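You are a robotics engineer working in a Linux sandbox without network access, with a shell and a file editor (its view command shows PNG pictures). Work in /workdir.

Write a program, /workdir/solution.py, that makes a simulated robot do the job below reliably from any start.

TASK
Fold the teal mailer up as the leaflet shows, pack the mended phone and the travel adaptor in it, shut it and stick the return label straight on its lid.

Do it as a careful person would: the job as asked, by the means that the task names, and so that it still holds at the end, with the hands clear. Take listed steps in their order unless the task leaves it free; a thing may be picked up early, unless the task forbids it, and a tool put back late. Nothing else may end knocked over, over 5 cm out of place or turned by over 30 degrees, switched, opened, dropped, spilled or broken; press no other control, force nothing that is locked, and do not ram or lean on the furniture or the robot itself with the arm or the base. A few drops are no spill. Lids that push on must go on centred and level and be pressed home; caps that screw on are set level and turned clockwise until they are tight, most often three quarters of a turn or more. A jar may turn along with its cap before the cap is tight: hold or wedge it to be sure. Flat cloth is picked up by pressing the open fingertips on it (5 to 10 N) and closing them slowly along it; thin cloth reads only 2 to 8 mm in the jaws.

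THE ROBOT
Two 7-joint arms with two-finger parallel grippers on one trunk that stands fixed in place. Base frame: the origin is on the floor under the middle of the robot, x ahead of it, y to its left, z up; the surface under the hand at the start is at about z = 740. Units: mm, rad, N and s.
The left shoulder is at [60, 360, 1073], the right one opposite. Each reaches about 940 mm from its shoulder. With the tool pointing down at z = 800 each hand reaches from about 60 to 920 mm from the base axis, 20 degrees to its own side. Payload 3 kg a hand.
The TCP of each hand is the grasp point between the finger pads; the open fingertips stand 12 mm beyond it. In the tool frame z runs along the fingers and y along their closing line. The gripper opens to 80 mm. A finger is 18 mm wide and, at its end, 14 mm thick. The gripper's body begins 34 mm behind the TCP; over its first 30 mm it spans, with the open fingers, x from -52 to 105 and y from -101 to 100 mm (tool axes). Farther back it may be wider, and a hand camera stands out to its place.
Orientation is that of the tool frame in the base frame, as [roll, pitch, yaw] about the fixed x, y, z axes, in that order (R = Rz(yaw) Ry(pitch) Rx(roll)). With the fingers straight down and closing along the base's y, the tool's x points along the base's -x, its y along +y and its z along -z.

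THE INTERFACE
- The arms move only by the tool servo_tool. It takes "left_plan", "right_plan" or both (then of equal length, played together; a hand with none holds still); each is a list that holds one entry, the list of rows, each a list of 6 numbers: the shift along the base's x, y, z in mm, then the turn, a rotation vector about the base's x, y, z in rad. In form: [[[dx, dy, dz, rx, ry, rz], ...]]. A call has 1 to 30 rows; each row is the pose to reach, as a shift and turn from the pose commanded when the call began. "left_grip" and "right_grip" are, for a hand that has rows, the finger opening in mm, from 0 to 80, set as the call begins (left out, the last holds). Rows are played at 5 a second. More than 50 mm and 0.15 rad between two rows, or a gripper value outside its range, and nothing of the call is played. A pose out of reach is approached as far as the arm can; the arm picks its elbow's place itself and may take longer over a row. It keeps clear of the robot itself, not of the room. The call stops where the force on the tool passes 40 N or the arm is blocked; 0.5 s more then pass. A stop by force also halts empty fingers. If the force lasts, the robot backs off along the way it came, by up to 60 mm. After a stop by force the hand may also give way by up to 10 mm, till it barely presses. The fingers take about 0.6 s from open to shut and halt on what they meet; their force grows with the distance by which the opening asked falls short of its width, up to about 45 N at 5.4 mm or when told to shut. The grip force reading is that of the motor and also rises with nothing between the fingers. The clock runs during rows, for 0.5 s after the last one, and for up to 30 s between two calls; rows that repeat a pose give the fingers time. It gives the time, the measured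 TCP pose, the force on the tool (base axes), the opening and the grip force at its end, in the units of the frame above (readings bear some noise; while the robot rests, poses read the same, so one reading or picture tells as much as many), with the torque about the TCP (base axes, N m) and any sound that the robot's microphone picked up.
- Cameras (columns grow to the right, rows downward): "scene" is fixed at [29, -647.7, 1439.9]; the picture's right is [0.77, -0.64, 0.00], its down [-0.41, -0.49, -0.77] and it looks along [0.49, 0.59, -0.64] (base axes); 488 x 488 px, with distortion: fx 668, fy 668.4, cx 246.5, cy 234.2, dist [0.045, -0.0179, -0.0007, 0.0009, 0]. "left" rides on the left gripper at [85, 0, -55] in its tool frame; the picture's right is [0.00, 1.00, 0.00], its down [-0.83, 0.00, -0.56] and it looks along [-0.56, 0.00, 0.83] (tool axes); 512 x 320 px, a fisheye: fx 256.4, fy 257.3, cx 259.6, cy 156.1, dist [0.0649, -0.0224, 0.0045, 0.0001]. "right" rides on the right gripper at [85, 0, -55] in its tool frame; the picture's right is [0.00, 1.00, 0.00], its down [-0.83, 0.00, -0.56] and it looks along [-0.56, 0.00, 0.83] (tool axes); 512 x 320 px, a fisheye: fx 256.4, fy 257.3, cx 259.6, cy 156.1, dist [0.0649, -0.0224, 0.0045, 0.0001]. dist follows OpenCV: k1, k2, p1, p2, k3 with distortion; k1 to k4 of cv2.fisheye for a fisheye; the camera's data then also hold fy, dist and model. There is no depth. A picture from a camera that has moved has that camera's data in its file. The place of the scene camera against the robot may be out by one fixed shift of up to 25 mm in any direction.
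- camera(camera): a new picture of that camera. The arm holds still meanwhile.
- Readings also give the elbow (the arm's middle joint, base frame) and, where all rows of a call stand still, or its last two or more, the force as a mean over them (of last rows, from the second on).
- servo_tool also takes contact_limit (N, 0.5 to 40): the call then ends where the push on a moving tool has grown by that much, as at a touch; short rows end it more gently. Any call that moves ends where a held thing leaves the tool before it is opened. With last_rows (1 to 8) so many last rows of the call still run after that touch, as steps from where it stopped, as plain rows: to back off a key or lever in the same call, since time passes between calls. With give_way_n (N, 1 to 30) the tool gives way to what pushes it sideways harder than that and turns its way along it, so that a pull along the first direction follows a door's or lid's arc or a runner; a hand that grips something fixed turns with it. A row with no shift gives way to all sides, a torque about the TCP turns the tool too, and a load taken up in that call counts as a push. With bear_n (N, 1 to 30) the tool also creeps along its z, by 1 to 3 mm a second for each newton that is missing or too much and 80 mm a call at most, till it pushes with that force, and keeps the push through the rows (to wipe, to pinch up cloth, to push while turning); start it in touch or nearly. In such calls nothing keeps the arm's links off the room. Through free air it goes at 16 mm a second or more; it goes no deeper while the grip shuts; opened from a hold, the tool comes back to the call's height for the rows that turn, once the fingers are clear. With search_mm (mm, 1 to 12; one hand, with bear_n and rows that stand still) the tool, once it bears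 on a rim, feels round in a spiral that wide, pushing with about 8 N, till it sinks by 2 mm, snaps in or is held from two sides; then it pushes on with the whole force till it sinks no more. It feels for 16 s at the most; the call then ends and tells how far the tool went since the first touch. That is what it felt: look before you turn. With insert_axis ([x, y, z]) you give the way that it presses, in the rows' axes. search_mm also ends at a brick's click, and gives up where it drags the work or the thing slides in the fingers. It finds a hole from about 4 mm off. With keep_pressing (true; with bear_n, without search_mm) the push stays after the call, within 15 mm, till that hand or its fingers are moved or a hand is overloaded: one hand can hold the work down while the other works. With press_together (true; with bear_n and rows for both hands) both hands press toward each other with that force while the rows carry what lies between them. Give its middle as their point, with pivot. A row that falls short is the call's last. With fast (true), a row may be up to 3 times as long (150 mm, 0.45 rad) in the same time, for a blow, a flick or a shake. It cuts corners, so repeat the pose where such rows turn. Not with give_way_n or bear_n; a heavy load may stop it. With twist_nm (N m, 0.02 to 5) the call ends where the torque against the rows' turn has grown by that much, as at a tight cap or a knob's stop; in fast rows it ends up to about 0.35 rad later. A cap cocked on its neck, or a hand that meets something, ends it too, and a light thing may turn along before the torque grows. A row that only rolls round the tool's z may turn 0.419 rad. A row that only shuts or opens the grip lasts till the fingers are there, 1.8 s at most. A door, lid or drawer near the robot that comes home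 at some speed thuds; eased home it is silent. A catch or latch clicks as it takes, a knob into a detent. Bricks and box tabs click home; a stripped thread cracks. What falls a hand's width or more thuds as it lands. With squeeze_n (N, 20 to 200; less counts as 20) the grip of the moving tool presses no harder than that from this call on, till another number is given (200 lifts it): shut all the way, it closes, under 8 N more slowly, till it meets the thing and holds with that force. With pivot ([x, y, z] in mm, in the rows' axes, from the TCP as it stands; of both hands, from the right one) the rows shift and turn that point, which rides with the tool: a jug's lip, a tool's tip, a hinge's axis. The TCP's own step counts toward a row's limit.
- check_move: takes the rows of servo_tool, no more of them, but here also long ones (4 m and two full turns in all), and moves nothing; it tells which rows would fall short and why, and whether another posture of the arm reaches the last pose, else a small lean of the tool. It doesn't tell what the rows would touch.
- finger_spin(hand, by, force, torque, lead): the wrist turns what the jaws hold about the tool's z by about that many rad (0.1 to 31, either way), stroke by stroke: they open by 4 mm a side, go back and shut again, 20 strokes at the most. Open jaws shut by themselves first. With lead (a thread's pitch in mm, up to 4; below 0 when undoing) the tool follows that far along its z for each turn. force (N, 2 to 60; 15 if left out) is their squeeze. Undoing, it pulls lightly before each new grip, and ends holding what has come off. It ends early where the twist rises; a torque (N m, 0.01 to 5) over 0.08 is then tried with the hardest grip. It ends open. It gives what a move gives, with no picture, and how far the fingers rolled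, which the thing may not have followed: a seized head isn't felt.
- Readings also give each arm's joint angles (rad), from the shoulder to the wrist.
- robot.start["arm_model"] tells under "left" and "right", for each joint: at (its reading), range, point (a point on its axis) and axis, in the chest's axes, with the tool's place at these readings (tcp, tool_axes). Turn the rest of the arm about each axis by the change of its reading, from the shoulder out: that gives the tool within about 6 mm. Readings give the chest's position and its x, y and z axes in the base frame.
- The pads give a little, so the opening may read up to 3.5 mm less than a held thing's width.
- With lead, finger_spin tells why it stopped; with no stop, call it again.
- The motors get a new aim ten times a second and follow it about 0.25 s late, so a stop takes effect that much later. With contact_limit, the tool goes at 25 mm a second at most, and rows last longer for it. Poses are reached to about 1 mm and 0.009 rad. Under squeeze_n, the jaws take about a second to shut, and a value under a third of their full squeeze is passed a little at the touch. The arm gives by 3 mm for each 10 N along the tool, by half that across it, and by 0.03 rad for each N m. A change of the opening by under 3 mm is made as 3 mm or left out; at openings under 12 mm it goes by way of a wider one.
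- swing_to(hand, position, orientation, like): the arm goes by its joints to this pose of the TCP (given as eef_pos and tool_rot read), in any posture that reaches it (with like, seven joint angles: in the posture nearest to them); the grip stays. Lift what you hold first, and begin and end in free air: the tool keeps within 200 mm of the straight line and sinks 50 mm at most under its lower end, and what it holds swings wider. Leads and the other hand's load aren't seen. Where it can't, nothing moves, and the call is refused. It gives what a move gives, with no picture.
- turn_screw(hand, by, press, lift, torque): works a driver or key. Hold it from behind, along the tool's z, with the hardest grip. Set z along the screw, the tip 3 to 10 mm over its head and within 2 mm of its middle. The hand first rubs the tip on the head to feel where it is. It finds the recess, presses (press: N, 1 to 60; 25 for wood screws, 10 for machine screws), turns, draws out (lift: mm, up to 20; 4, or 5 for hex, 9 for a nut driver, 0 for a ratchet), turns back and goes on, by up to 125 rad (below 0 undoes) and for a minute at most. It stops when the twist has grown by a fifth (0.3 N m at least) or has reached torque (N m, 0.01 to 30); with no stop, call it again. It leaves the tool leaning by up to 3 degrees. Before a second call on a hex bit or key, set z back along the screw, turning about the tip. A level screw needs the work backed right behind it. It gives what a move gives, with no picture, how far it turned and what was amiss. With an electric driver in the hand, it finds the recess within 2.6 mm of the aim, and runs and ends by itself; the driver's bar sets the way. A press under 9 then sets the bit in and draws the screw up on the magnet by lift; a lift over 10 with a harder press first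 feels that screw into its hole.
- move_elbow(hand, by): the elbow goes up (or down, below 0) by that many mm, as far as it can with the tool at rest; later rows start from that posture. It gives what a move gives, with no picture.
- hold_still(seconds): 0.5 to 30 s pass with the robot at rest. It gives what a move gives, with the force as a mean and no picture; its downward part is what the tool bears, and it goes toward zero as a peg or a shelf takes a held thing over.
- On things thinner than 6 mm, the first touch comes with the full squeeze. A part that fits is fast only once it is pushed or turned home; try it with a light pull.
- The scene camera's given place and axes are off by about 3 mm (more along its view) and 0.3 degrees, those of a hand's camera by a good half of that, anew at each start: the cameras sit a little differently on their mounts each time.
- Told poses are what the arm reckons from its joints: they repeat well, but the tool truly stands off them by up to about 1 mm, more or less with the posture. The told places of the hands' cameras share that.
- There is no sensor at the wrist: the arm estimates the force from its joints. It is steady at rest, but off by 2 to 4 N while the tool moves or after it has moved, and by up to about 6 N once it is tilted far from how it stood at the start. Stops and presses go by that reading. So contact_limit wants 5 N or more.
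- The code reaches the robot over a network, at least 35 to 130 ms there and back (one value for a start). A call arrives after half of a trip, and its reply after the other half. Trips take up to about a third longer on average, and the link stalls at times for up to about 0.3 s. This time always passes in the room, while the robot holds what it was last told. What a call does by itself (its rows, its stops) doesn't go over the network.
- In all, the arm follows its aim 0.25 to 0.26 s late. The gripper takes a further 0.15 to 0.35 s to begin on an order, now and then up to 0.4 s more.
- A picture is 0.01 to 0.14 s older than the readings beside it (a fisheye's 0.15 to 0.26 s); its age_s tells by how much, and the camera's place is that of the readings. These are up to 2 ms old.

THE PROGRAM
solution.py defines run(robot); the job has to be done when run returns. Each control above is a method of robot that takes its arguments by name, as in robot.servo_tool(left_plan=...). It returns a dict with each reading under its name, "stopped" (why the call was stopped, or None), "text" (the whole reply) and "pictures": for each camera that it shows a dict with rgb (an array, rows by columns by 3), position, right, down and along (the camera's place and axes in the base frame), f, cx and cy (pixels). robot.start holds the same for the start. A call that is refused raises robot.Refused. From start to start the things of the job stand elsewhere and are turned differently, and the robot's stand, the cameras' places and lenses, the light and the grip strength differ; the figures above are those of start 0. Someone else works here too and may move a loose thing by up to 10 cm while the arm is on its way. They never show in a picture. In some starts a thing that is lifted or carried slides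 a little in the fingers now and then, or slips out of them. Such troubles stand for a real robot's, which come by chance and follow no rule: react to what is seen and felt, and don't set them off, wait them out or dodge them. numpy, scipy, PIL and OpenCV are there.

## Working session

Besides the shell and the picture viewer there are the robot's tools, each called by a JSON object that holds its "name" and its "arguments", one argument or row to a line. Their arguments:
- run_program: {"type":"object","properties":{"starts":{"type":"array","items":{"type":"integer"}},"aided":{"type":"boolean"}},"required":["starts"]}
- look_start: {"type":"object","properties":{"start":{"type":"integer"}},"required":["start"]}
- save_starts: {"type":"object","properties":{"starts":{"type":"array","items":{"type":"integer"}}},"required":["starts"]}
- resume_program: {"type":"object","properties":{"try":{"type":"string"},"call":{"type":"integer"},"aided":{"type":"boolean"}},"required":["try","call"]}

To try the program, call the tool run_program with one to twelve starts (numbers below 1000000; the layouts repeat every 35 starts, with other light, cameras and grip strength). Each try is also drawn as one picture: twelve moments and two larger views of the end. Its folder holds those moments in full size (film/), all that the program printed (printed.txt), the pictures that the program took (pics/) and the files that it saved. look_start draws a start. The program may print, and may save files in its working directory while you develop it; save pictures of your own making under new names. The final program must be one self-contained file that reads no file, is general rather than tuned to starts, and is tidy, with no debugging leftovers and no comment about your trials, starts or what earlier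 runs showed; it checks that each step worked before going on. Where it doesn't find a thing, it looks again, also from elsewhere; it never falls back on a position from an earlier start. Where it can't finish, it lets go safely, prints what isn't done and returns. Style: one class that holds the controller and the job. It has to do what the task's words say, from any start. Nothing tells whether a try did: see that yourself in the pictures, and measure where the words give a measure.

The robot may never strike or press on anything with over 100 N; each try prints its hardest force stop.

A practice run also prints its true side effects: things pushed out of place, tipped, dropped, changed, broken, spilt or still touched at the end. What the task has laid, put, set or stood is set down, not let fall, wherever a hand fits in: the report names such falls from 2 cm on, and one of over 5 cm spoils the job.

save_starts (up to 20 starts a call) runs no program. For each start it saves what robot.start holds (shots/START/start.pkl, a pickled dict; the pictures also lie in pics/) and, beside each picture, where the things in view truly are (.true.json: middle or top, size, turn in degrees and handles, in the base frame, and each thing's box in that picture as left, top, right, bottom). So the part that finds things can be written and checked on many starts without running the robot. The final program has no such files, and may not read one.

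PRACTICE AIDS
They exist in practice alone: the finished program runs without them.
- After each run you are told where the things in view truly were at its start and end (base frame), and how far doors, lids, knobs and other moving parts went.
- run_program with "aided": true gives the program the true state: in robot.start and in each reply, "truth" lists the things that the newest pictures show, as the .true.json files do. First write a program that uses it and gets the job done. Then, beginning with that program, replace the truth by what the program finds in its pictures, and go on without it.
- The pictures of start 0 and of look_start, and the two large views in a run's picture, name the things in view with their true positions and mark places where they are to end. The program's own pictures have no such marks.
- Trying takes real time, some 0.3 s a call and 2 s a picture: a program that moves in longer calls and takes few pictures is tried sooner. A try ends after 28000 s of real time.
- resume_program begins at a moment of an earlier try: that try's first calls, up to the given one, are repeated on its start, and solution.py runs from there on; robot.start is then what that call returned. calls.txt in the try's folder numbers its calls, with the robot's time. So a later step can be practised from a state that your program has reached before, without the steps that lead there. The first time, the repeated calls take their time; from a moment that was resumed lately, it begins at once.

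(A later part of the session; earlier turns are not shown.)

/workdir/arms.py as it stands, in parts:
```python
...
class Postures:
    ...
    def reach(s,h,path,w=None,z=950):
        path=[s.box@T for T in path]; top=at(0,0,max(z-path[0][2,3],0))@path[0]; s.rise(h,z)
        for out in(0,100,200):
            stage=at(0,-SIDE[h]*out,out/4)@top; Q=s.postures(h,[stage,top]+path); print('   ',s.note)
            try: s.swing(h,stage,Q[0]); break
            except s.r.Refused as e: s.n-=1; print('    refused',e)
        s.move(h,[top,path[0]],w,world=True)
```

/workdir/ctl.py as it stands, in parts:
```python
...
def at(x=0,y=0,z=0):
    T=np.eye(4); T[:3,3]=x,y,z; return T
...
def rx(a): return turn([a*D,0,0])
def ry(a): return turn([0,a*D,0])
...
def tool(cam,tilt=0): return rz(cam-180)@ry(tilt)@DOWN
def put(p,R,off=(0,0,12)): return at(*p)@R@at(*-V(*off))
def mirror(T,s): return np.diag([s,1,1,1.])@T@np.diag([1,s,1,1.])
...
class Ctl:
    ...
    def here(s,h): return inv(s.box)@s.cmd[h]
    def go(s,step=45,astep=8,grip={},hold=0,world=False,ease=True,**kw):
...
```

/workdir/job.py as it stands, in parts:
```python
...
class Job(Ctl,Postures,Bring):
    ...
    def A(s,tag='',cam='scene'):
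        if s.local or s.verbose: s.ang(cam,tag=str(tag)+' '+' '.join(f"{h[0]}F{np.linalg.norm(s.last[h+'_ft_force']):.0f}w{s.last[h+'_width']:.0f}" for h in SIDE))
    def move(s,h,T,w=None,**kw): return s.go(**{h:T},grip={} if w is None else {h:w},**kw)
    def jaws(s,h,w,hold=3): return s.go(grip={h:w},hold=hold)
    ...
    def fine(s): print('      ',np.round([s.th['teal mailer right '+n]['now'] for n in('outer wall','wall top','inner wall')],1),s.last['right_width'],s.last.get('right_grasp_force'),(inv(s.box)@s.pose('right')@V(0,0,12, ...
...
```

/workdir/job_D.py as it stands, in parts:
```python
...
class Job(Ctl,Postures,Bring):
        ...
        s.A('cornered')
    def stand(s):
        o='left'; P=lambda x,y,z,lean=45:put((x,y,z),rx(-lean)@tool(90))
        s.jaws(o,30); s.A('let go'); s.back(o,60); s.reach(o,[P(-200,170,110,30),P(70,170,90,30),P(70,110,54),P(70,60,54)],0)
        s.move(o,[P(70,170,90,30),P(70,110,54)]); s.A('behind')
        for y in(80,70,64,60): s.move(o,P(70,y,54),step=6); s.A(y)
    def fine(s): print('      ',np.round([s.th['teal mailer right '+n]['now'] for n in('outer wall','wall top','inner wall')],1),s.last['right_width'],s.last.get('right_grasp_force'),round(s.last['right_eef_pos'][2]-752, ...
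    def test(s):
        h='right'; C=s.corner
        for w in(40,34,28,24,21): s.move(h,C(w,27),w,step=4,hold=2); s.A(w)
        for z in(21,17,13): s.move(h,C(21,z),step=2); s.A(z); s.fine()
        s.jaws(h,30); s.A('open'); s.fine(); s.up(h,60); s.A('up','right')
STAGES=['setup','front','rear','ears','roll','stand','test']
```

```bash
cd /workdir && cat ctl.py && cat job.py && cat mk.py
```

```text
import numpy as np, cv2, time
from scipy.spatial.transform import Rotation as Rot
np.set_printoptions(precision=1,suppress=True,linewidth=200)
D=np.pi/180
def V(*a): return np.array(a,float)
def at(x=0,y=0,z=0):
    T=np.eye(4); T[:3,3]=x,y,z; return T
def turn(v):
    T=np.eye(4); T[:3,:3]=Rot.from_rotvec(v).as_matrix(); return T
def rx(a): return turn([a*D,0,0])
def ry(a): return turn([0,a*D,0])
def rz(a): return turn([0,0,a*D])
inv=np.linalg.inv
DOWN=np.diag([-1.,1,-1,1])
def tool(cam,tilt=0): return rz(cam-180)@ry(tilt)@DOWN
def put(p,R,off=(0,0,12)): return at(*p)@R@at(*-V(*off))
def mirror(T,s): return np.diag([s,1,1,1.])@T@np.diag([1,s,1,1.])
def sind(a): return np.sin(a*D)
def cosd(a): return np.cos(a*D)
SH={'teal mailer ':'','front wall':'F','back wall':'B','left ':'l','right ':'r','front ear':'fe','back ear':'be','outer wall':'O','wall top':'T','inner wall':'I','lid wing':'W','tuck flap':'K','lid':'L'}
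LOG=[]
class Halt(Exception): pass
class Ctl:
    def __init__(s,robot):
        s.r=robot; s.last=robot.start; s.n=0; s.cmd={h:s.pose(h) for h in('left','right')}; s.box=at(0,0,740); s.th={}; s.local=type(robot).__name__=='Sim'
        s.model=robot.start.get('arm_model'); s.chest=at(*robot.start['chest position']); s.chest[:3,:3]=np.array(robot.start['chest axes']).T
        for t in robot.start.get('truth') or []: s.th[t['name']]=t
    def pose(s,h):
        T=at(*s.last[h+'_eef_pos']); T[:3,:3]=Rot.from_euler('xyz',s.last[h+'_tool_rot']).as_matrix(); return T
    def frame(s):
        m=s.th['teal mailer']; s.box=at(m['centre'][0],m['centre'][1],740)@rz(m['yaw'])
    def here(s,h): return inv(s.box)@s.cmd[h]
    def go(s,step=45,astep=8,grip={},hold=0,world=False,ease=True,**kw):
        T={h:kw.pop(h) for h in('left','right') if h in kw}
        T={h:[q if world else s.box@q for q in ([w] if isinstance(w,np.ndarray) else w)] for h,w in T.items()}
        for h in grip: T.setdefault(h,[s.cmd[h]])
        K=max(len(w) for w in T.values()); T={h:[s.cmd[h]]+w+[w[-1]]*(K-len(w)) for h,w in T.items()}
        d={h:[(b[:3,3]-a[:3,3],Rot.from_matrix(b[:3,:3]@a[:3,:3].T).as_rotvec()) for a,b in zip(w,w[1:])] for h,w in T.items()}
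        cost=np.max([[max(np.linalg.norm(p)/step,np.linalg.norm(v)/D/astep,1e-6) for p,v in w] for w in d.values()],0); cum=np.r_[0,np.cumsum(cost)]
        tail=[0.12,0.3,0.6] if ease and np.linalg.norm([w[-1][0] for w in d.values()],axis=1).max()/cost[-1]>12 else []
        left=np.r_[0,np.cumsum(tail)]; left=left[left<cum[-1]]; n=int(np.ceil(cum[-1]-left[-1]-1e-6)) or 1
        us=np.r_[np.linspace(0,cum[-1]-left[-1],n+1)[1:-1],cum[-1]-left[::-1]]; rows={h:[] for h in T}
        for u in us:
            k=min(np.searchsorted(cum,u,'right')-1,K-1); t=(u-cum[k])/cost[k]
            for h in T:
                Q=turn(d[h][k][1]*t)@T[h][k]; Q[:3,3]=T[h][k][:3,3]+d[h][k][0]*t; rows[h].append(Q)
        for h in T: rows[h]+=[rows[h][-1]]*hold
        N=len(us)+hold; i=0
        while i<N:
            m=min(N-i,20 if N-i>30 else 30); a={}
            rel=lambda h,Q:np.r_[Q[:3,3]-s.cmd[h][:3,3],Rot.from_matrix(Q[:3,:3]@s.cmd[h][:3,:3].T).as_rotvec()]
            while m>1 and max(np.linalg.norm(rel(h,Q)[3:]) for h in T for Q in rows[h][i:i+m])>2.9: m-=1
            for h in T:
                a[h+'_plan']=[[rel(h,Q).tolist() for Q in rows[h][i:i+m]]]
                if h in grip: a[h+'_grip']=grip[h]
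            s.last=s.r.servo_tool(**a,**kw); s.n+=1; i+=m
            LOG.append((s.n,{h:rows[h][i-m:i] for h in T},{k:v for k,v in s.last.items() if k not in('pictures','truth','text')}))
            short='out of reach' in s.last['text']
            for h in T: s.cmd[h]=s.pose(h) if s.last['stopped'] or short or 'bear_n' in kw else rows[h][i-1]
            ex=[l[:300] for l in s.last['text'].split('\n') if l and not l.startswith(('left_','right_','chest','clock','left joints allow','right joints allow','stops so'))]
            if ex: print('   #',s.n,ex)
            if short or s.last['stopped']:
                if short or 'contact_limit' not in kw: raise Halt(s.last['stopped'])
                break
        return s.last
    def swing(s,h,T,like):
        s.n+=1; s.last=s.r.swing_to(hand=h,position=T[:3,3].tolist(),orientation=Rot.from_matrix(T[:3,:3]).as_euler('xyz').tolist(),like=list(like)); s.cmd[h]=s.pose(h)
        LOG.append((s.n,{h:[]},{k:v for k,v in s.last.items() if k not in('pictures','truth','text')}))
        if s.last['stopped']: raise Halt(s.last['stopped'])
    def st(s,*hs,tag=''):
        R=s.box[:3,:3].T
        print(f'[{s.n}]',tag,*[x for h in hs for x in (h[0],'p',(inv(s.box)@s.pose(h))[:3,3],'e',R@(s.pose(h)-s.cmd[h])[:3,3],'F',R@s.last[h+'_ft_force'],'w',s.last[h+'_width'])])
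    def ang(s,*cams,tag=''):
        seen={}
        for c in cams or ['scene']:
            s.n+=1
            for t in s.r.camera(camera=c).get('truth') or []: seen[t['name']]=t
        s.th.update(seen); o=[]
        for n,t in sorted(seen.items()):
            if 'now' in t and abs(t['now'])>1.5:
                for a,b in SH.items(): n=n.replace(a,b)
                o.append(f"{n}={t['now']:.0f}")
        m=seen.get('teal mailer')
        if m: o+=['| base',str((inv(s.box)@np.r_[m['centre'],1])[:3]),f"yaw {m['yaw']:.1f} t{m['tilt']:.0f}"]
        if s.local: o+=['|',s.r.contacts()]; s.r.snap(tag)
        print(f'[{s.n}]',tag,' '.join(o))
FRONT=at(0,-51.5,1.5)@rz(180)
def panel(C,x,a,r,cam,lean=0): return C@rx(a)@at(x,r,0)@rx(-90)@ry(lean)@tool(cam)
def tipped(b): return at(0,51.5,1.5)@rx(-b)@at(0,-51.5,-1.5)
SWING=[(10,84,2),(20,78,2),(32,68,3),(45,57,3),(58,46,4),(70,36,4),(82,26,4),(95,15,4),(108,5,4)]
PRESS=[(118,1,14),(128,0,22),(139,0,29)]
class Job(Ctl,Postures,Bring):
    edge=380; wy=100; verbose=False
    def A(s,tag='',cam='scene'):
        if s.local or s.verbose: s.ang(cam,tag=str(tag)+' '+' '.join(f"{h[0]}F{np.linalg.norm(s.last[h+'_ft_force']):.0f}w{s.last[h+'_width']:.0f}" for h in SIDE))
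    def move(s,h,T,w=None,**kw): return s.go(**{h:T},grip={} if w is None else {h:w},**kw)
    def jaws(s,h,w,hold=3): return s.go(grip={h:w},hold=hold)
    def up(s,h,dz,w=None): s.move(h,at(0,0,dz)@s.here(h),w)
    def back(s,h,d,w=None): s.move(h,s.here(h)@at(0,0,-d),w)
    def home(s,h): s.reach(h,[inv(s.box)@at(540,-SIDE[h]*300+s.wy/2,980)@tool(180)])
    def sense(s,cam='scene'): s.ang(cam,tag='sense'); s.frame()
    def setup(s):
        s.edge,s.wy=397,68; s.frame(); P=lambda n:at(*s.th[n]['centre'][:2],740)@rz(s.th[n]['yaw'])
        s.things={'feeder':(P('return label')@at(0,39,0),V(60,72),True),'phone':(P('mended phone'),V(29,60),False),'adaptor':(P('travel adaptor'),V(21,23),False)}
        for k in range(4):
            if np.abs(s.box-at(s.edge+79,s.wy,740)@rz(-90)).max()>0.05: s.slide(*s.stroke()); s.A('slid')
        s.home('right')
    def pin(s,h,x,y,R,off=(-9,0,12),force=16,near=False):
        P=lambda z:put((x,y,z),R,off)
        if near: s.move(h,[at(0,0,14)@s.here(h),P(9)],step=30)
        else: s.reach(h,[P(9)],0)
        free=s.last[h+'_ft_force'][2]; s.move(h,P(-1.5),step=3); s.move(h,P(-1.5-np.clip((force-s.last[h+'_ft_force'][2]+free)/3,0,5)),step=1.5); s.A('pinned')
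    def front(s):
        h='right'; s.pin('left',-70,10,tool(0,30)); G=lambda a:panel(FRONT,-50,a,52.5,180); R=G(45).copy(); R[:3,3]=0
        under=lambda u,z:put((FRONT@V(-50,62.5+u,z,1))[:3],R,(0,22,-10))
        s.reach(h,[under(45,60),under(45,-7),G(45),G(115)],44); s.move(h,[under(45,-7),under(2,-7)],step=20)
        s.move(h,G(45),step=10); s.jaws(h,0); s.A('shut'); s.home('left')
        s.move(h,[G(a) for a in range(49,125,5)],astep=6); s.A("bent"); s.move(h,[G(a) for a in range(120,79,-10)])
        d=at(0,50,0); s.move(h,d@G(80)); s.box=s.box@d
        s.move(h,[G(73),G(66)]); s.jaws(h,30); s.back(h,60); s.A('free'); s.home(h)
    def wall(s,side,a,x=64,lean=20): return mirror(panel(FRONT,x,a,46,0,lean),-side)
    def hold_front(s,h,G,then=[]):
        out=at(0,-14,0)
        s.reach(h,[at(0,0,50)@out@G,G]+then,66); s.move(h,[at(0,0,-4)@out@G],step=20); s.A('round')
        s.move(h,[at(0,0,-2)@out@G,at(0,0,-1)@G],0,step=5,hold=2); s.A('held')
    def drop_front(s,h):
        G=s.here(h); s.jaws(h,22,1); s.move(h,[at(0,-26,0)@G],step=8); s.jaws(h,50,1); s.move(h,at(0,-26,50)@G); s.sense()
    def place(s,x): return inv(s.box)@at(x,s.wy,740)@rz(-90)
    def rear(s):
        s.wy=30
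        h='left'; G=lambda b,a,y=0,z=-2:at(0,y,z)@tipped(b)@s.wall(-1,a); P=s.place(max(s.edge-30,430))
        s.hold_front(h,s.wall(-1,88),[P@G(*w) for w in SWING+PRESS[:2]]); s.move(h,P@G(0,84,0,0),step=25); s.box=s.box@P; s.A('carried')
        s.pin('right',45,195,rx(-12)@tool(0,-20),(9,0,12),20)
        s.move(h,[G(*w) for w in SWING],step=12,astep=6); s.A('swung')
        s.up('right',20); T=s.here('right'); s.move('right',[at(60,30,10)@T,at(140,30,100)@T]); s.home('right'); s.A('alone')
        s.move(h,[G(*w) for w in PRESS],step=12,astep=6); s.A('pressed')
        s.wait(9); s.box=s.box@at(0,25,0); s.move(h,[G(130,4),G(115,12),G(100,20),G(85,29,0,2),G(72,36,0,5)],step=20); s.A('eased')
        P=s.place(max(s.edge+60,450)); s.move(h,[P@G(b,90-0.75*b,0,5) for b in range(72,-1,-12)]+[P@G(0,91,0,-1)],step=25); s.box=s.box@P; s.A('down')
    side=1
    def wait(s,t): s.n+=1; s.last=s.r.hold_still(seconds=t)
    def tip(s,p,lean,cam=180,yaw=0): return mirror(put(p[:3],rz(yaw)@ry(lean)@tool(cam)),s.side)
    def prod(s,x,y,z,front=0,out=0): return mirror(put((x,y,z),ry(out)@rx(front)@tool(270)),s.side)
    def ear(s,k,a):
        hinge=at(0,51.5*k,1.5)@rx(-2*(k>0))@at(84.9,0,0)@rz(-k*a)
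        return mirror(hinge@put((34,0,30),ry(36)@tool(0) if k>0 else ry(3)@tool(180)),s.side)
    def crease(s,h,k):
        E=lambda a:s.ear(k,a); y=3+24*k; P=lambda x,z=28:s.prod(x,y,z,12,20)
        s.move(h,E(0),step=15); s.A('astride'); s.jaws(h,0); s.A('shut'); s.move(h,[E(a) for a in range(10,91,10)],astep=6); s.A('90')
        s.jaws(h,26); s.move(h,[P(72),P(41)],step=8,hold=25); s.A('bent'); s.move(h,[P(74),P(90,85)],step=20); s.A('up')
    def ears(s):
        h='right'; E=s.ear
        s.reach(h,[at(0,0,55)@E(-1,0),E(-1,90),s.prod(41,-21,28,12,20),E(1,45),E(1,0),E(1,45),E(1,90),s.prod(41,27,28,12,20)],30); s.crease(h,-1)
    def ears2(s):
        h='right'; E=s.ear; s.move(h,[at(s.side*70,-20,70)@E(1,45),at(s.side*55,0,40)@E(1,0)],46); s.crease(h,1)
    def roll(s):
        h,o='right','left'; G=s.here(o); T=lambda x,y,z,front=40:s.prod(x,y,z,front)
        s.reach(h,[T(208,-70,70),T(205,-20,30),T(131,-30,98),T(73,-10,64,0),T(85,-10,22,0)],0,z=900); s.go(**{h:T(208,-70,32),o:at(0,15,62)@G},step=15)
        s.move(h,[T(208,-15,30),T(206,-15,42)],step=15)
        s.go(**{h:T(203,-30,48),o:G},step=15); s.A('level')
        s.move(h,[T(195,-30,58),T(179,-30,74),T(157,-30,90),T(131,-30,98),T(104,-30,98),T(100,-10,98,0)],step=15); s.A('raised')
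        s.move(h,[T(92,-10,98,0),T(78,-10,92,0),T(73,-10,76,0)],step=8); s.A('over'); s.move(h,T(73,-10,66,0),step=4); s.A(66)
    def latch(s):
        h='right'; N=lambda x,z:s.prod(x,-10,z)
        s.move(h,N(73,64),56,step=2,hold=3); s.A('open'); s.move(h,N(73,28),step=6); s.A('down')
        for w,x in((36,78),(22,82),(11,85)): s.move(h,N(x,28),w,step=2,hold=4); s.A(w); s.fine()
        for z in(22,18,14): s.move(h,N(85,z),step=2); s.A(z); s.fine()
        s.jaws(h,30); s.A('open'); s.fine(); s.up(h,70); s.A('up','right'); s.fine()
    def fine(s): print('      ',np.round([s.th['teal mailer right '+n]['now'] for n in('outer wall','wall top','inner wall')],1),s.last['right_width'],s.last.get('right_grasp_force'),(inv(s.box)@s.pose('right')@V(0,0,12,1))[:3],s.last['text'][-60:] if s.local else '')
STAGES=['setup','front','rear','ears','ears2','roll','latch']
"""python3 mk.py first last [run]  : builds solution.py for stages first..last (state from that run's folder)"""
import sys,glob,pickle,base64
first,last=sys.argv[1:3]; src=''.join(open(f).read() for f in('ctl.py','arms.py','bring.py','job.py')); state=None
if len(sys.argv)>3:
    d=glob.glob(f'runs/{int(sys.argv[3]):03d}_*')[0]; raw=open(f'{d}/{first}.pkl','rb').read(); state=base64.b64encode(raw).decode()
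    print('resume',d.split('/')[1],'call',pickle.loads(raw)['n'])
open('solution.py','w').write(src+f'''
import pickle,base64,traceback
STATE={state!r}
def run(robot):
    b=Job(robot); b.verbose=True
    if STATE: b.__dict__.update(pickle.loads(base64.b64decode(STATE)))
    try:
        for k in range(STAGES.index({first!r}),len(STAGES)+1):
            name=STAGES[k] if k<len(STAGES) else 'end'
            pickle.dump({{n:v for n,v in b.__dict__.items() if n not in('r','last')}},open(name+'.pkl','wb'))
            if k>STAGES.index({last!r}): break
            print('==',name,b.n,round(b.last['clock'])); getattr(b,name)()
    except Halt as e: print('HALT',e,[l for l in traceback.format_exc().split('\\n') if 'line' in l][1][-30:]); b.st('left','right'); b.ang('scene')
    finally: pickle.dump(LOG,open('log.pkl','wb'))
''')
```

```bash
cd /workdir && cat arms.py && cat bring.py && cat off.py && ls
```

```text
SIDE={'left':-1,'right':1}; OTHER={'left':'right','right':'left'}
def between(a,b,t):
    T=turn(Rot.from_matrix(b[:3,:3]@a[:3,:3].T).as_rotvec()*t)@a; T[:3,3]=a[:3,3]+(b-a)[:3,3]*t; return T
def apart(a,b): return np.linalg.norm((a-b)[:3,3]),np.degrees(Rot.from_matrix(b[:3,:3]@a[:3,:3].T).magnitude())
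class Postures:
    def links(s,h,Q):
        m=s.model[h]; T=np.tile(s.chest,(len(Q),1,1)); P=[]; A=[]; S=np.tile(np.eye(4),(len(Q),1,1))
        for q,q0,p,a in zip(Q.T,m['at'],np.array(m['point']),np.array(m['axis'])):
            P.append(T[:,:3,:3]@p+T[:,:3,3]); A.append(T[:,:3,:3]@a)
            S[:,:3,:3]=Rot.from_rotvec(np.outer(q-q0,a)).as_matrix(); S[:,:3,3]=p-S[:,:3,:3]@p; T=T@S
        return T[:,:3,:3]@m['tcp']+T[:,:3,3],T[:,:3,:3]@np.array(m['tool_axes']).T,np.stack(P,1),np.stack(A,1)
    def track(s,h,Q,T,rounds):
        for i in range(rounds):
            p,R,P,A=s.links(h,Q); e=np.c_[(T[:3,3]-p)/400,Rot.from_matrix(T[:3,:3]@R.swapaxes(1,2)).as_rotvec()]
            J=np.concatenate([np.cross(A,p[:,None]-P)/400,A],2); d=(J@np.linalg.solve(J.swapaxes(1,2)@J+1e-3*np.eye(6),e[...,None]))[...,0]
            Q=Q+d*np.minimum(1,0.4/(np.abs(d).max(1,keepdims=True)+1e-9))
        return Q,np.linalg.norm(e,axis=1),P[:,3]
    def postures(s,h,path):
        low,high=np.array(s.model[h]['range']).T; now=np.array(s.last[h+'_joint angles']); rng=np.random.default_rng(0)
        Q=np.vstack([now,V(0.3,0.2,0.1,2.2,0,0.7,-0.7)+rng.normal(0,1,(150,7))*V(1,.6,1,.2,.9,.5,1.6)]); Q=s.track(h,Q,path[0],30)[0]
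        Q=Q0=(Q-(low+high)/2+np.pi)%(2*np.pi)-np.pi+(low+high)/2; margin=np.full(len(Q),0.4); out=np.full(len(Q),330.)
        for a,b in zip(path[:1]+path,path):
            d,t=apart(a,b); n=int(max(d/40,t/8))+1
            for k in range(n):
                Q,miss,elbow=s.track(h,Q,between(a,b,(k+1)/n),3); room=np.minimum(Q-low-0.35*np.eye(7)[3],high-Q)
                margin=np.minimum(margin,room.min(1)-20*np.maximum(miss-0.005,0)); y=-SIDE[h]*elbow[:,1]
                out=np.min([out,y,880-y,elbow[:,2]-850],0)
        score=margin+out/600-0.03*np.linalg.norm(Q0-now,axis=1); order=np.argsort(-score)
        s.note=f'{h} margin {margin[order[0]]:.2f} out {out[order[0]]:.0f} {np.round(Q0[order[0]],2).tolist()}'
        return Q0[order]
    def rise(s,h,z=950):
        if s.cmd[h][2,3]<z-1: s.move(h,at(0,0,z-s.cmd[h][2,3])@s.cmd[h],world=True)
    def reach(s,h,path,w=None,z=950):
        path=[s.box@T for T in path]; top=at(0,0,max(z-path[0][2,3],0))@path[0]; s.rise(h,z)
        for out in(0,100,200):
            stage=at(0,-SIDE[h]*out,out/4)@top; Q=s.postures(h,[stage,top]+path); print('   ',s.note)
            try: s.swing(h,stage,Q[0]); break
            except s.r.Refused as e: s.n-=1; print('    refused',e)
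        s.move(h,[top,path[0]],w,world=True)
def wrap(a): return (a+180)%360-180
def yaw_of(T): return np.degrees(np.arctan2(T[1,0],T[0,0]))
def along(points,step=15):
    P=np.array(points,float); return np.vstack([np.linspace(a,b,int(np.linalg.norm(b-a)/step)+2)[:-1] for a,b in zip(P,np.roll(P,-1,0))])
HALF=[(0,-114),(86,-114),(107,-112),(132,-100),(132,-53),(151.3,-53),(151.3,-48.5),(219.5,-45.5),(219.5,45.5),(151.3,48.5),(151.3,53),(132,53),(132,100),(107,112),(85,116),(100,126),(115,141),(130,160),(130,189),(78,206),(78,214),(71.5,214),(71.5,270),(0,270)]
OUTLINE=along(HALF+[(-x,y) for x,y in HALF[-2:0:-1]])
HAND=np.vstack([along([(-28,-102),(28,-102),(28,102),(-28,102)],25),along([(28,-20),(107,-20),(107,20),(28,20)],25)])
MID=at(0,42,0)
def spread(T,P): return P@np.swapaxes(T[...,:2,:2],-1,-2)+T[...,None,:2,3]
def gap(P,T,half):
    q=np.abs((P-T[:2,3])@T[:2,:2])-half
    return np.linalg.norm(np.maximum(q,0),axis=-1)+np.minimum(q.max(-1),0)
def nook(x,y,cam,slack,z=0):
    hx,hy=(8.8,13) if cam%180==0 else (13,8.8)
    return put((x+np.sign(x)*(hx+slack),y+np.sign(y)*(hy+slack),z),tool(cam))
class Bring:
    def stroke(s):
        a=s.box@MID; goal=V(s.edge+121,s.wy); spot=goal+[65,0]; rest=wrap(-90-yaw_of(a)); here=a[:2,3]; best=None
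        turns={rest if abs(rest)<100 else 0}|{d*k for d in(np.sign(rest),) for k in range(0,100,15) if k<abs(rest)}
        ends=[goal,spot,here,(here+spot)/2]+[spot+d for d in((-30,0),(25,0),(0,40),(-30,40))]
        cost=lambda t,e:abs(rest-t)+(0.1*np.linalg.norm(e-goal) if abs(rest-t)<1e-6 else 15+0.1*np.linalg.norm(e-spot))
        for t,e in sorted(((t,e) for t in turns for e in ends),key=lambda c:cost(*c)):
            if abs(t)+np.linalg.norm(e-here)<1e-6: continue
            P=np.array([at(*(e-here)*u)@a@rz(t*u)@inv(MID) for u in np.linspace(0,1,9)]); O=spread(P,OUTLINE)
            if any((g:=gap(O,T,half).min(1)).min()<min(8,g[0]-1) for T,half,tall in s.things.values()): continue
            for side in(1,-1):
                for far in((-132,53),(-78,206)):
                    pair=sorted([(side*132,-53),(side*far[0],far[1])],key=lambda c:-(P[4]@V(*c,0,1))[1]); plan={}; tips=[]; worth=0
                    for h,c in zip(('left','right'),pair):
                        ways=[]
                        for cam in(0,90,180,270):
                            G=P@nook(*c,cam,6); p=G[:,:2,3]; az=(yaw_of(P[4])+cam)%360+V(-t,t)/2; d=np.linalg.norm(p-[60,-360*SIDE[h]],axis=1)
                            if np.abs(az-180-20*SIDE[h]).max()>100 or d.max()>790 or d.min()<340 or p[:,0].min()<s.edge: continue
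                            if any(gap(spread(G,HAND) if tall else p,T,half).min()<(10 if tall else 26) for T,half,tall in s.things.values()): continue
                            ways.append((np.abs(az-180-10*SIDE[h]).max(),cam))
                        if ways: plan[h]=(*c,min(ways)[1]); tips.append(p)
                    if len(plan)==2 and (worth:=(tips[0]-tips[1])[:,1].min())>130 and (best is None or worth>best[0]): best=worth,plan,P
            if best: return best[1:]
    def slide(s,plan,P):
        low={h:0 for h in plan}; G=lambda slack,z:{h:nook(*c,slack,z+low[h]) for h,c in plan.items()}
        s.go(**G(7,120),grip={'left':0,'right':0}); s.go(**G(7,8)); s.go(**G(7,-0.7),step=2.5)
        low={h:s.pose(h)[2,3]-752 for h in plan}; s.go(**G(7,1)); s.go(**G(1,1),step=4)
        s.go(**{h:[p@g for p in P] for h,g in G(1,1).items()},world=True,step=20,astep=6); s.box=P[-1]
        s.go(**{h:[G(5,2)[h],G(5,120)[h]] for h in plan})
"""python3 off.py first last [az,el ...] : runs stages of job.py offline, from cached states"""
import sys,pickle,os; from sim import *
src=open('ctl.py').read()+open('arms.py').read()+open('bring.py').read()+open('job.py').read(); exec(src)
def play(i,j,edge=380,wy=100,save=True,tweak=None):
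    if i==1: r=Sim(pos=(edge+114-35,wy),edge=edge); b=Job(r); b.frame(); b.edge=edge; b.wy=wy
    else: r,d=pickle.load(open(f'v/st{i}.pkl','rb')); b=Job.__new__(Job); b.__dict__.update(d); b.r=r
    r.cards='CARDS' in os.environ; r.frames=[]; r.mute=tuple(f'{h}pad{f}~{p}' for h in'<>' for f in'ab' for p in'FK')
    if tweak: tweak(r,b)
    try:
        for k in range(i,j+1):
            print('==',STAGES[k]); getattr(b,STAGES[k])()
            if save: fr=r.frames; r.frames=[]; pickle.dump((r,{n:v for n,v in b.__dict__.items() if n!='r'}),open(f'v/st{k+1}.pkl','wb')); r.frames=fr
    except Halt as e: b.ang(tag='HALT '+str(e))
    return r,b
if __name__=='__main__':
    r,b=play(int(sys.argv[1]),int(sys.argv[2])); views=[tuple(map(float,a.split(','))) for a in sys.argv[3:]]
    if views: r.film('v/m1.png',[v[:2] for v in views],(b.box@V(0,views[0][3] if len(views[0])>3 else 40,70,1))[:3],scale=views[0][2] if len(views[0])>2 else .8,cols=4)
arms.py
bring.py
clr.py
ctl.py
dev.py
devlib.py
e1.py
e2.py
e3.py
e4.py
e5.py
fitc.py
g1.py
jl.py
job.py
job_D.py
job_keep.py
job_tent.py
kin.py
lib0.py
loc.py
mk.py
mom.py
mont.py
off.py
pics
runs
shots
sim.py
solution.py
start0
t1.py
t2.py
t3.py
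t4.py
t5.py
t6.py
t7.py
truth.py
v
vis.py
```

```bash
cd /workdir && tail -40 runs/052_start33/printed.txt | cut -c1-260; ls runs/052_start33 runs/052_start33/film runs/053* ; cat job_keep.py | sed -n '/def ear(/,$p'; cat dev.py; cat clr.py
```

```text
== ears 73 100
    right margin 0.36 out 295 [-0.81, 0.65, 1.35, 2.48, -1.28, 0.18, 0.36]
[78] front ear lF11w3 rF6w0 B=62 F=91 rfe=145 | base [1. 1. 2.] yaw -90.0 tilt 0
[80] once lF12w3 rF2w0 B=62 F=92 rfe=74 | base [1. 2. 1.] yaw -90.0 tilt 0
[84] held 30 lF11w3 rF2w0 B=62 F=92 rfe=86 | base [1. 2. 1.] yaw -90.0 tilt 0
[86] 4x lF10w3 rF2w0 B=62 F=91 rfe=86 | base [2. 2. 2.] yaw -90.0 tilt 0
[88] behind lF13w4 rF6w0 F=92 rbe=35 rfe=86 | base [-6.  8.  1.] yaw -84.0 tilt 0
[90] back ear lF10w3 rF3w0 B=62 F=92 rbe=139 rfe=86 | base [1. 2. 2.] yaw -89.0 tilt 0
[92] ears lF8w3 rF1w0 F=92 rbe=72 rfe=86 | base [1. 2. 2.] yaw -90.0 tilt 0
== roll 92 160
    right margin 0.40 out 46 [2.2, 0.74, -1.15, 2.54, 1.64, 0.0, -0.38]
[97] tilted lF1w3 rF3w0 B=60 F=57 rfe=86 | base [ 2.  6. 32.] yaw -90.0 tilt 35
[100] level lF9w3 rF1w0 B=60 F=90 rfe=86 rI=5 rO=27 rT=6 | base [1. 6. 2.] yaw -88.0 tilt 0
[102] raised lF9w3 rF3w0 F=91 rbe=90 rfe=90 rI=10 rO=90 rT=13 | base [1. 3. 2.] yaw -89.0 tilt 0
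[105] over lF8w3 rF3w64 B=60 F=91 rbe=89 rfe=90 rI=61 rO=90 rT=56 | base [1. 3. 1.] yaw -89.0 tilt 0
[107] down lF8w3 rF12w52 B=60 F=91 rbe=87 rfe=89 rI=84 rO=86 rT=58 | base [0. 3. 2.] yaw -89.0 tilt 0
== pinch 107 184
[109] 30 lF9w3 rF1w30 B=60 F=91 rbe=88 rfe=89 rI=99 rO=88 rT=53 | base [1. 2. 2.] yaw -90.0 tilt 0
[111] 0 lF9w3 rF2w9 B=60 F=91 rbe=90 rfe=90 rI=122 rO=90 rT=57 | base [0. 2. 1.] yaw -89.0 tilt 0
== stand 111 187
[113] let go lF2w30 rF1w9 B=61 F=91 rbe=90 rfe=90 rI=122 rO=90 rT=58 | base [-1.  2.  2.] yaw -90.0 tilt 0
    left margin 0.40 out 330 [-0.29, 0.69, 0.36, 1.38, -0.2, 1.64, -3.05]
[119] behind lF2w0 rF1w9 B=61 F=91 rbe=90 rfe=90 rI=121 rO=90 rT=59 | base [0. 2. 2.] yaw -90.0 tilt 0
[121] loose lF2w0 rF1w13 B=61 F=77 rbe=90 rfe=90 rI=121 rO=90 rT=51 | base [2. 2. 2.] yaw -89.0 tilt 0
[123] 110 lF4w0 rF3w13 B=61 F=78 L=11 rbe=90 rfe=90 rI=121 rO=90 rT=53 | base [ 0. -3.  4.] yaw -86.0 tilt 3
[125] 85 lF4w0 rF5w14 B=61 F=78 L=22 rbe=90 rfe=90 rI=121 rO=90 rT=54 | base [-2. -9.  5.] yaw -82.0 tilt 4
[127] 70 lF4w0 rF5w14 B=61 F=78 L=33 rbe=90 rfe=90 rI=121 rO=90 rT=55 | base [ -2. -11.   5.] yaw -80.0 tilt 4
[129] 62 lF5w0 rF7w14 B=61 F=78 L=37 rbe=90 rfe=90 rI=121 rO=90 rT=56 | base [ -2. -13.   6.] yaw -79.0 tilt 5
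== test 129 208
[132] 26 lF7w0 rF20w11 B=61 F=78 L=37 rbe=90 rfe=90 rI=121 rO=90 rT=58 | base [ -2. -13.   5.] yaw -79.0 tilt 4
[503.4, 45.1, 784.8]
[134] 23 lF7w0 rF27w11 B=62 F=78 L=38 rbe=90 rfe=90 rI=121 rO=90 rT=58 | base [ -3. -12.   5.] yaw -79.0 tilt 4
[503.6, 45.3, 784.6]
[136] 20 lF8w0 rF32w11 B=62 F=78 L=38 rbe=90 rfe=90 rI=121 rO=90 rT=59 | base [ -3. -12.   5.] yaw -79.0 tilt 4
[503.8, 45.4, 784.3]
[138] open lF1w0 rF17w30 B=67 F=77 L=23 rbe=90 rfe=90 rI=106 rO=90 rT=55 | base [  4. -23.   1.] yaw -74.0 tilt 0
[140] up lF2w0 rF2w30 B=71 F=75 L=24 rbe=89 rfe=89 rI=109 rO=89 rT=47 | base [ 12. -23.  36.] yaw -74.0 tilt 11
runs/052_start33:
calls.txt
ears.pkl
end.pkl
film
film.png
log.pkl
pics
pinch.pkl
printed.txt
roll.pkl
solution.py
stand.pkl
test.pkl

runs/052_start33/film:
00_100s.png
01_109s.png
02_144s.png
03_154s.png
04_169s.png
05_179s.png
06_186s.png
07_201s.png
08_205s.png
09_208s.png
10_213s.png
11_218s.png

runs/053_start33:
calls.txt
end.pkl
film
film.png
log.pkl
pics
printed.txt
solution.py
test.pkl
"""helpers: load a Job from a real run's checkpoint for offline inspection"""
import sys,glob,pickle; from sim import *
exec(''.join(open(f).read() for f in('ctl.py','arms.py','bring.py','job.py')))
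def load(run,stage):
    d=glob.glob(f'runs/{run:03d}_*')[0]; b=Job.__new__(Job); b.__dict__.update(pickle.load(open(f'{d}/{stage}.pkl','rb')))
    L=[r for n,rows,r in pickle.load(open(d+'/log.pkl','rb')) if n<=b.n]; b.last=L[-1]; return b
def gaps(b,ql,qr):
    st={'arm_model':b.model,'chest position':b.chest[:3,3],'chest axes':b.chest[:3,:3].T}
    C={h:caps(Arm(st,h),np.array(q)) for h,q in(('left',ql),('right',qr))}
    return sorted((round(segd(a,bb,c,d)-rr-t),'UFWBLPCT'[i]+'UFWBLPCT'[j]) for i,(a,bb,rr) in enumerate(C['left']) for j,(c,d,t) in enumerate(C['right']))[:3]
"""static clearance of a hand against the card (offline model)"""
from sim import *
exec(''.join(open(f).read() for f in('ctl.py','arms.py','bring.py','job.py')))
class Clr:
    def __init__(s):
        s.m=build(-3000,KC,0.4,{}); s.d=mujoco.MjData(s.m); s.ft=np.zeros(6); s.G={s.m.geom(i).name:i for i in range(s.m.ngeom)}
        s.d.joint('base').qpos=[0,0,0.0015,1,0,0,0]; s.hand('left',at(0,0,2000)); s.hand('right',at(0,0,3000))
    def ang(s,**k):
        for n,a in k.items(): s.d.joint(n).qpos=a*D
    def hand(s,h,T,w=0):
        a=s.m.joint(h+'0').qposadr[0]; q=Rot.from_matrix(T[:3,:3]).as_quat(); s.d.qpos[a:a+9]=np.r_[T[:3,3]/1000,q[3],q[:3],w/2000,w/2000]
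    def gaps(s,h,parts,others):
        mujoco.mj_kinematics(s.m,s.d)
        return sorted((round(1000*mujoco.mj_geomDistance(s.m,s.d,s.G[h+'_'+p],s.G[o],0.05,s.ft),1),p,o) for p in parts for o in others)
BODY=['palm','cam','stick','l7']; FIN=['fina','finb']
```

```bash
cd /workdir && python3 - <<'E'
s=open('job.py').read()
s=s.replace("STAGES=['setup','front','rear','ears','ears2','roll','latch']","""    def stand(s):
        h,o='right','left'
        G=s.here(o); s.jaws(o,22,1); s.move(o,[at(0,-26,0)@G],step=8); s.jaws(o,50,1); s.move(o,at(0,-26,50)@G); s.A('let go')
        E=lambda b:mirror(at(0,51.5,1.5)@rx(b-90)@at(84.9,0,0)@put((34,0,30),ry(36)@tool(0)),-1)
        s.reach(o,[at(-55,0,40)@E(61),E(61),E(91)],46)
        s.move(o,E(61),step=15); s.A('astride'); s.jaws(o,0); s.A('shut')
        s.go(grip={h:0},hold=3,squeeze_n=20); s.A('soft'); s.fine()
        for b in(70,78,85,92): s.move(o,E(b),astep=3); s.A(b); s.fine()
    def test(s):
        h='right'
        for k in range(5): s.move(h,at(0,0,-4)@s.here(h),step=1.5); s.A('down'); s.fine()
STAGES=['setup','front','rear','ears','ears2','roll','latch','stand','test']""")
open('job.py','w').write(s)
E
python3 mk.py stand test 52
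```

```text
resume 052_start33 call 111
```

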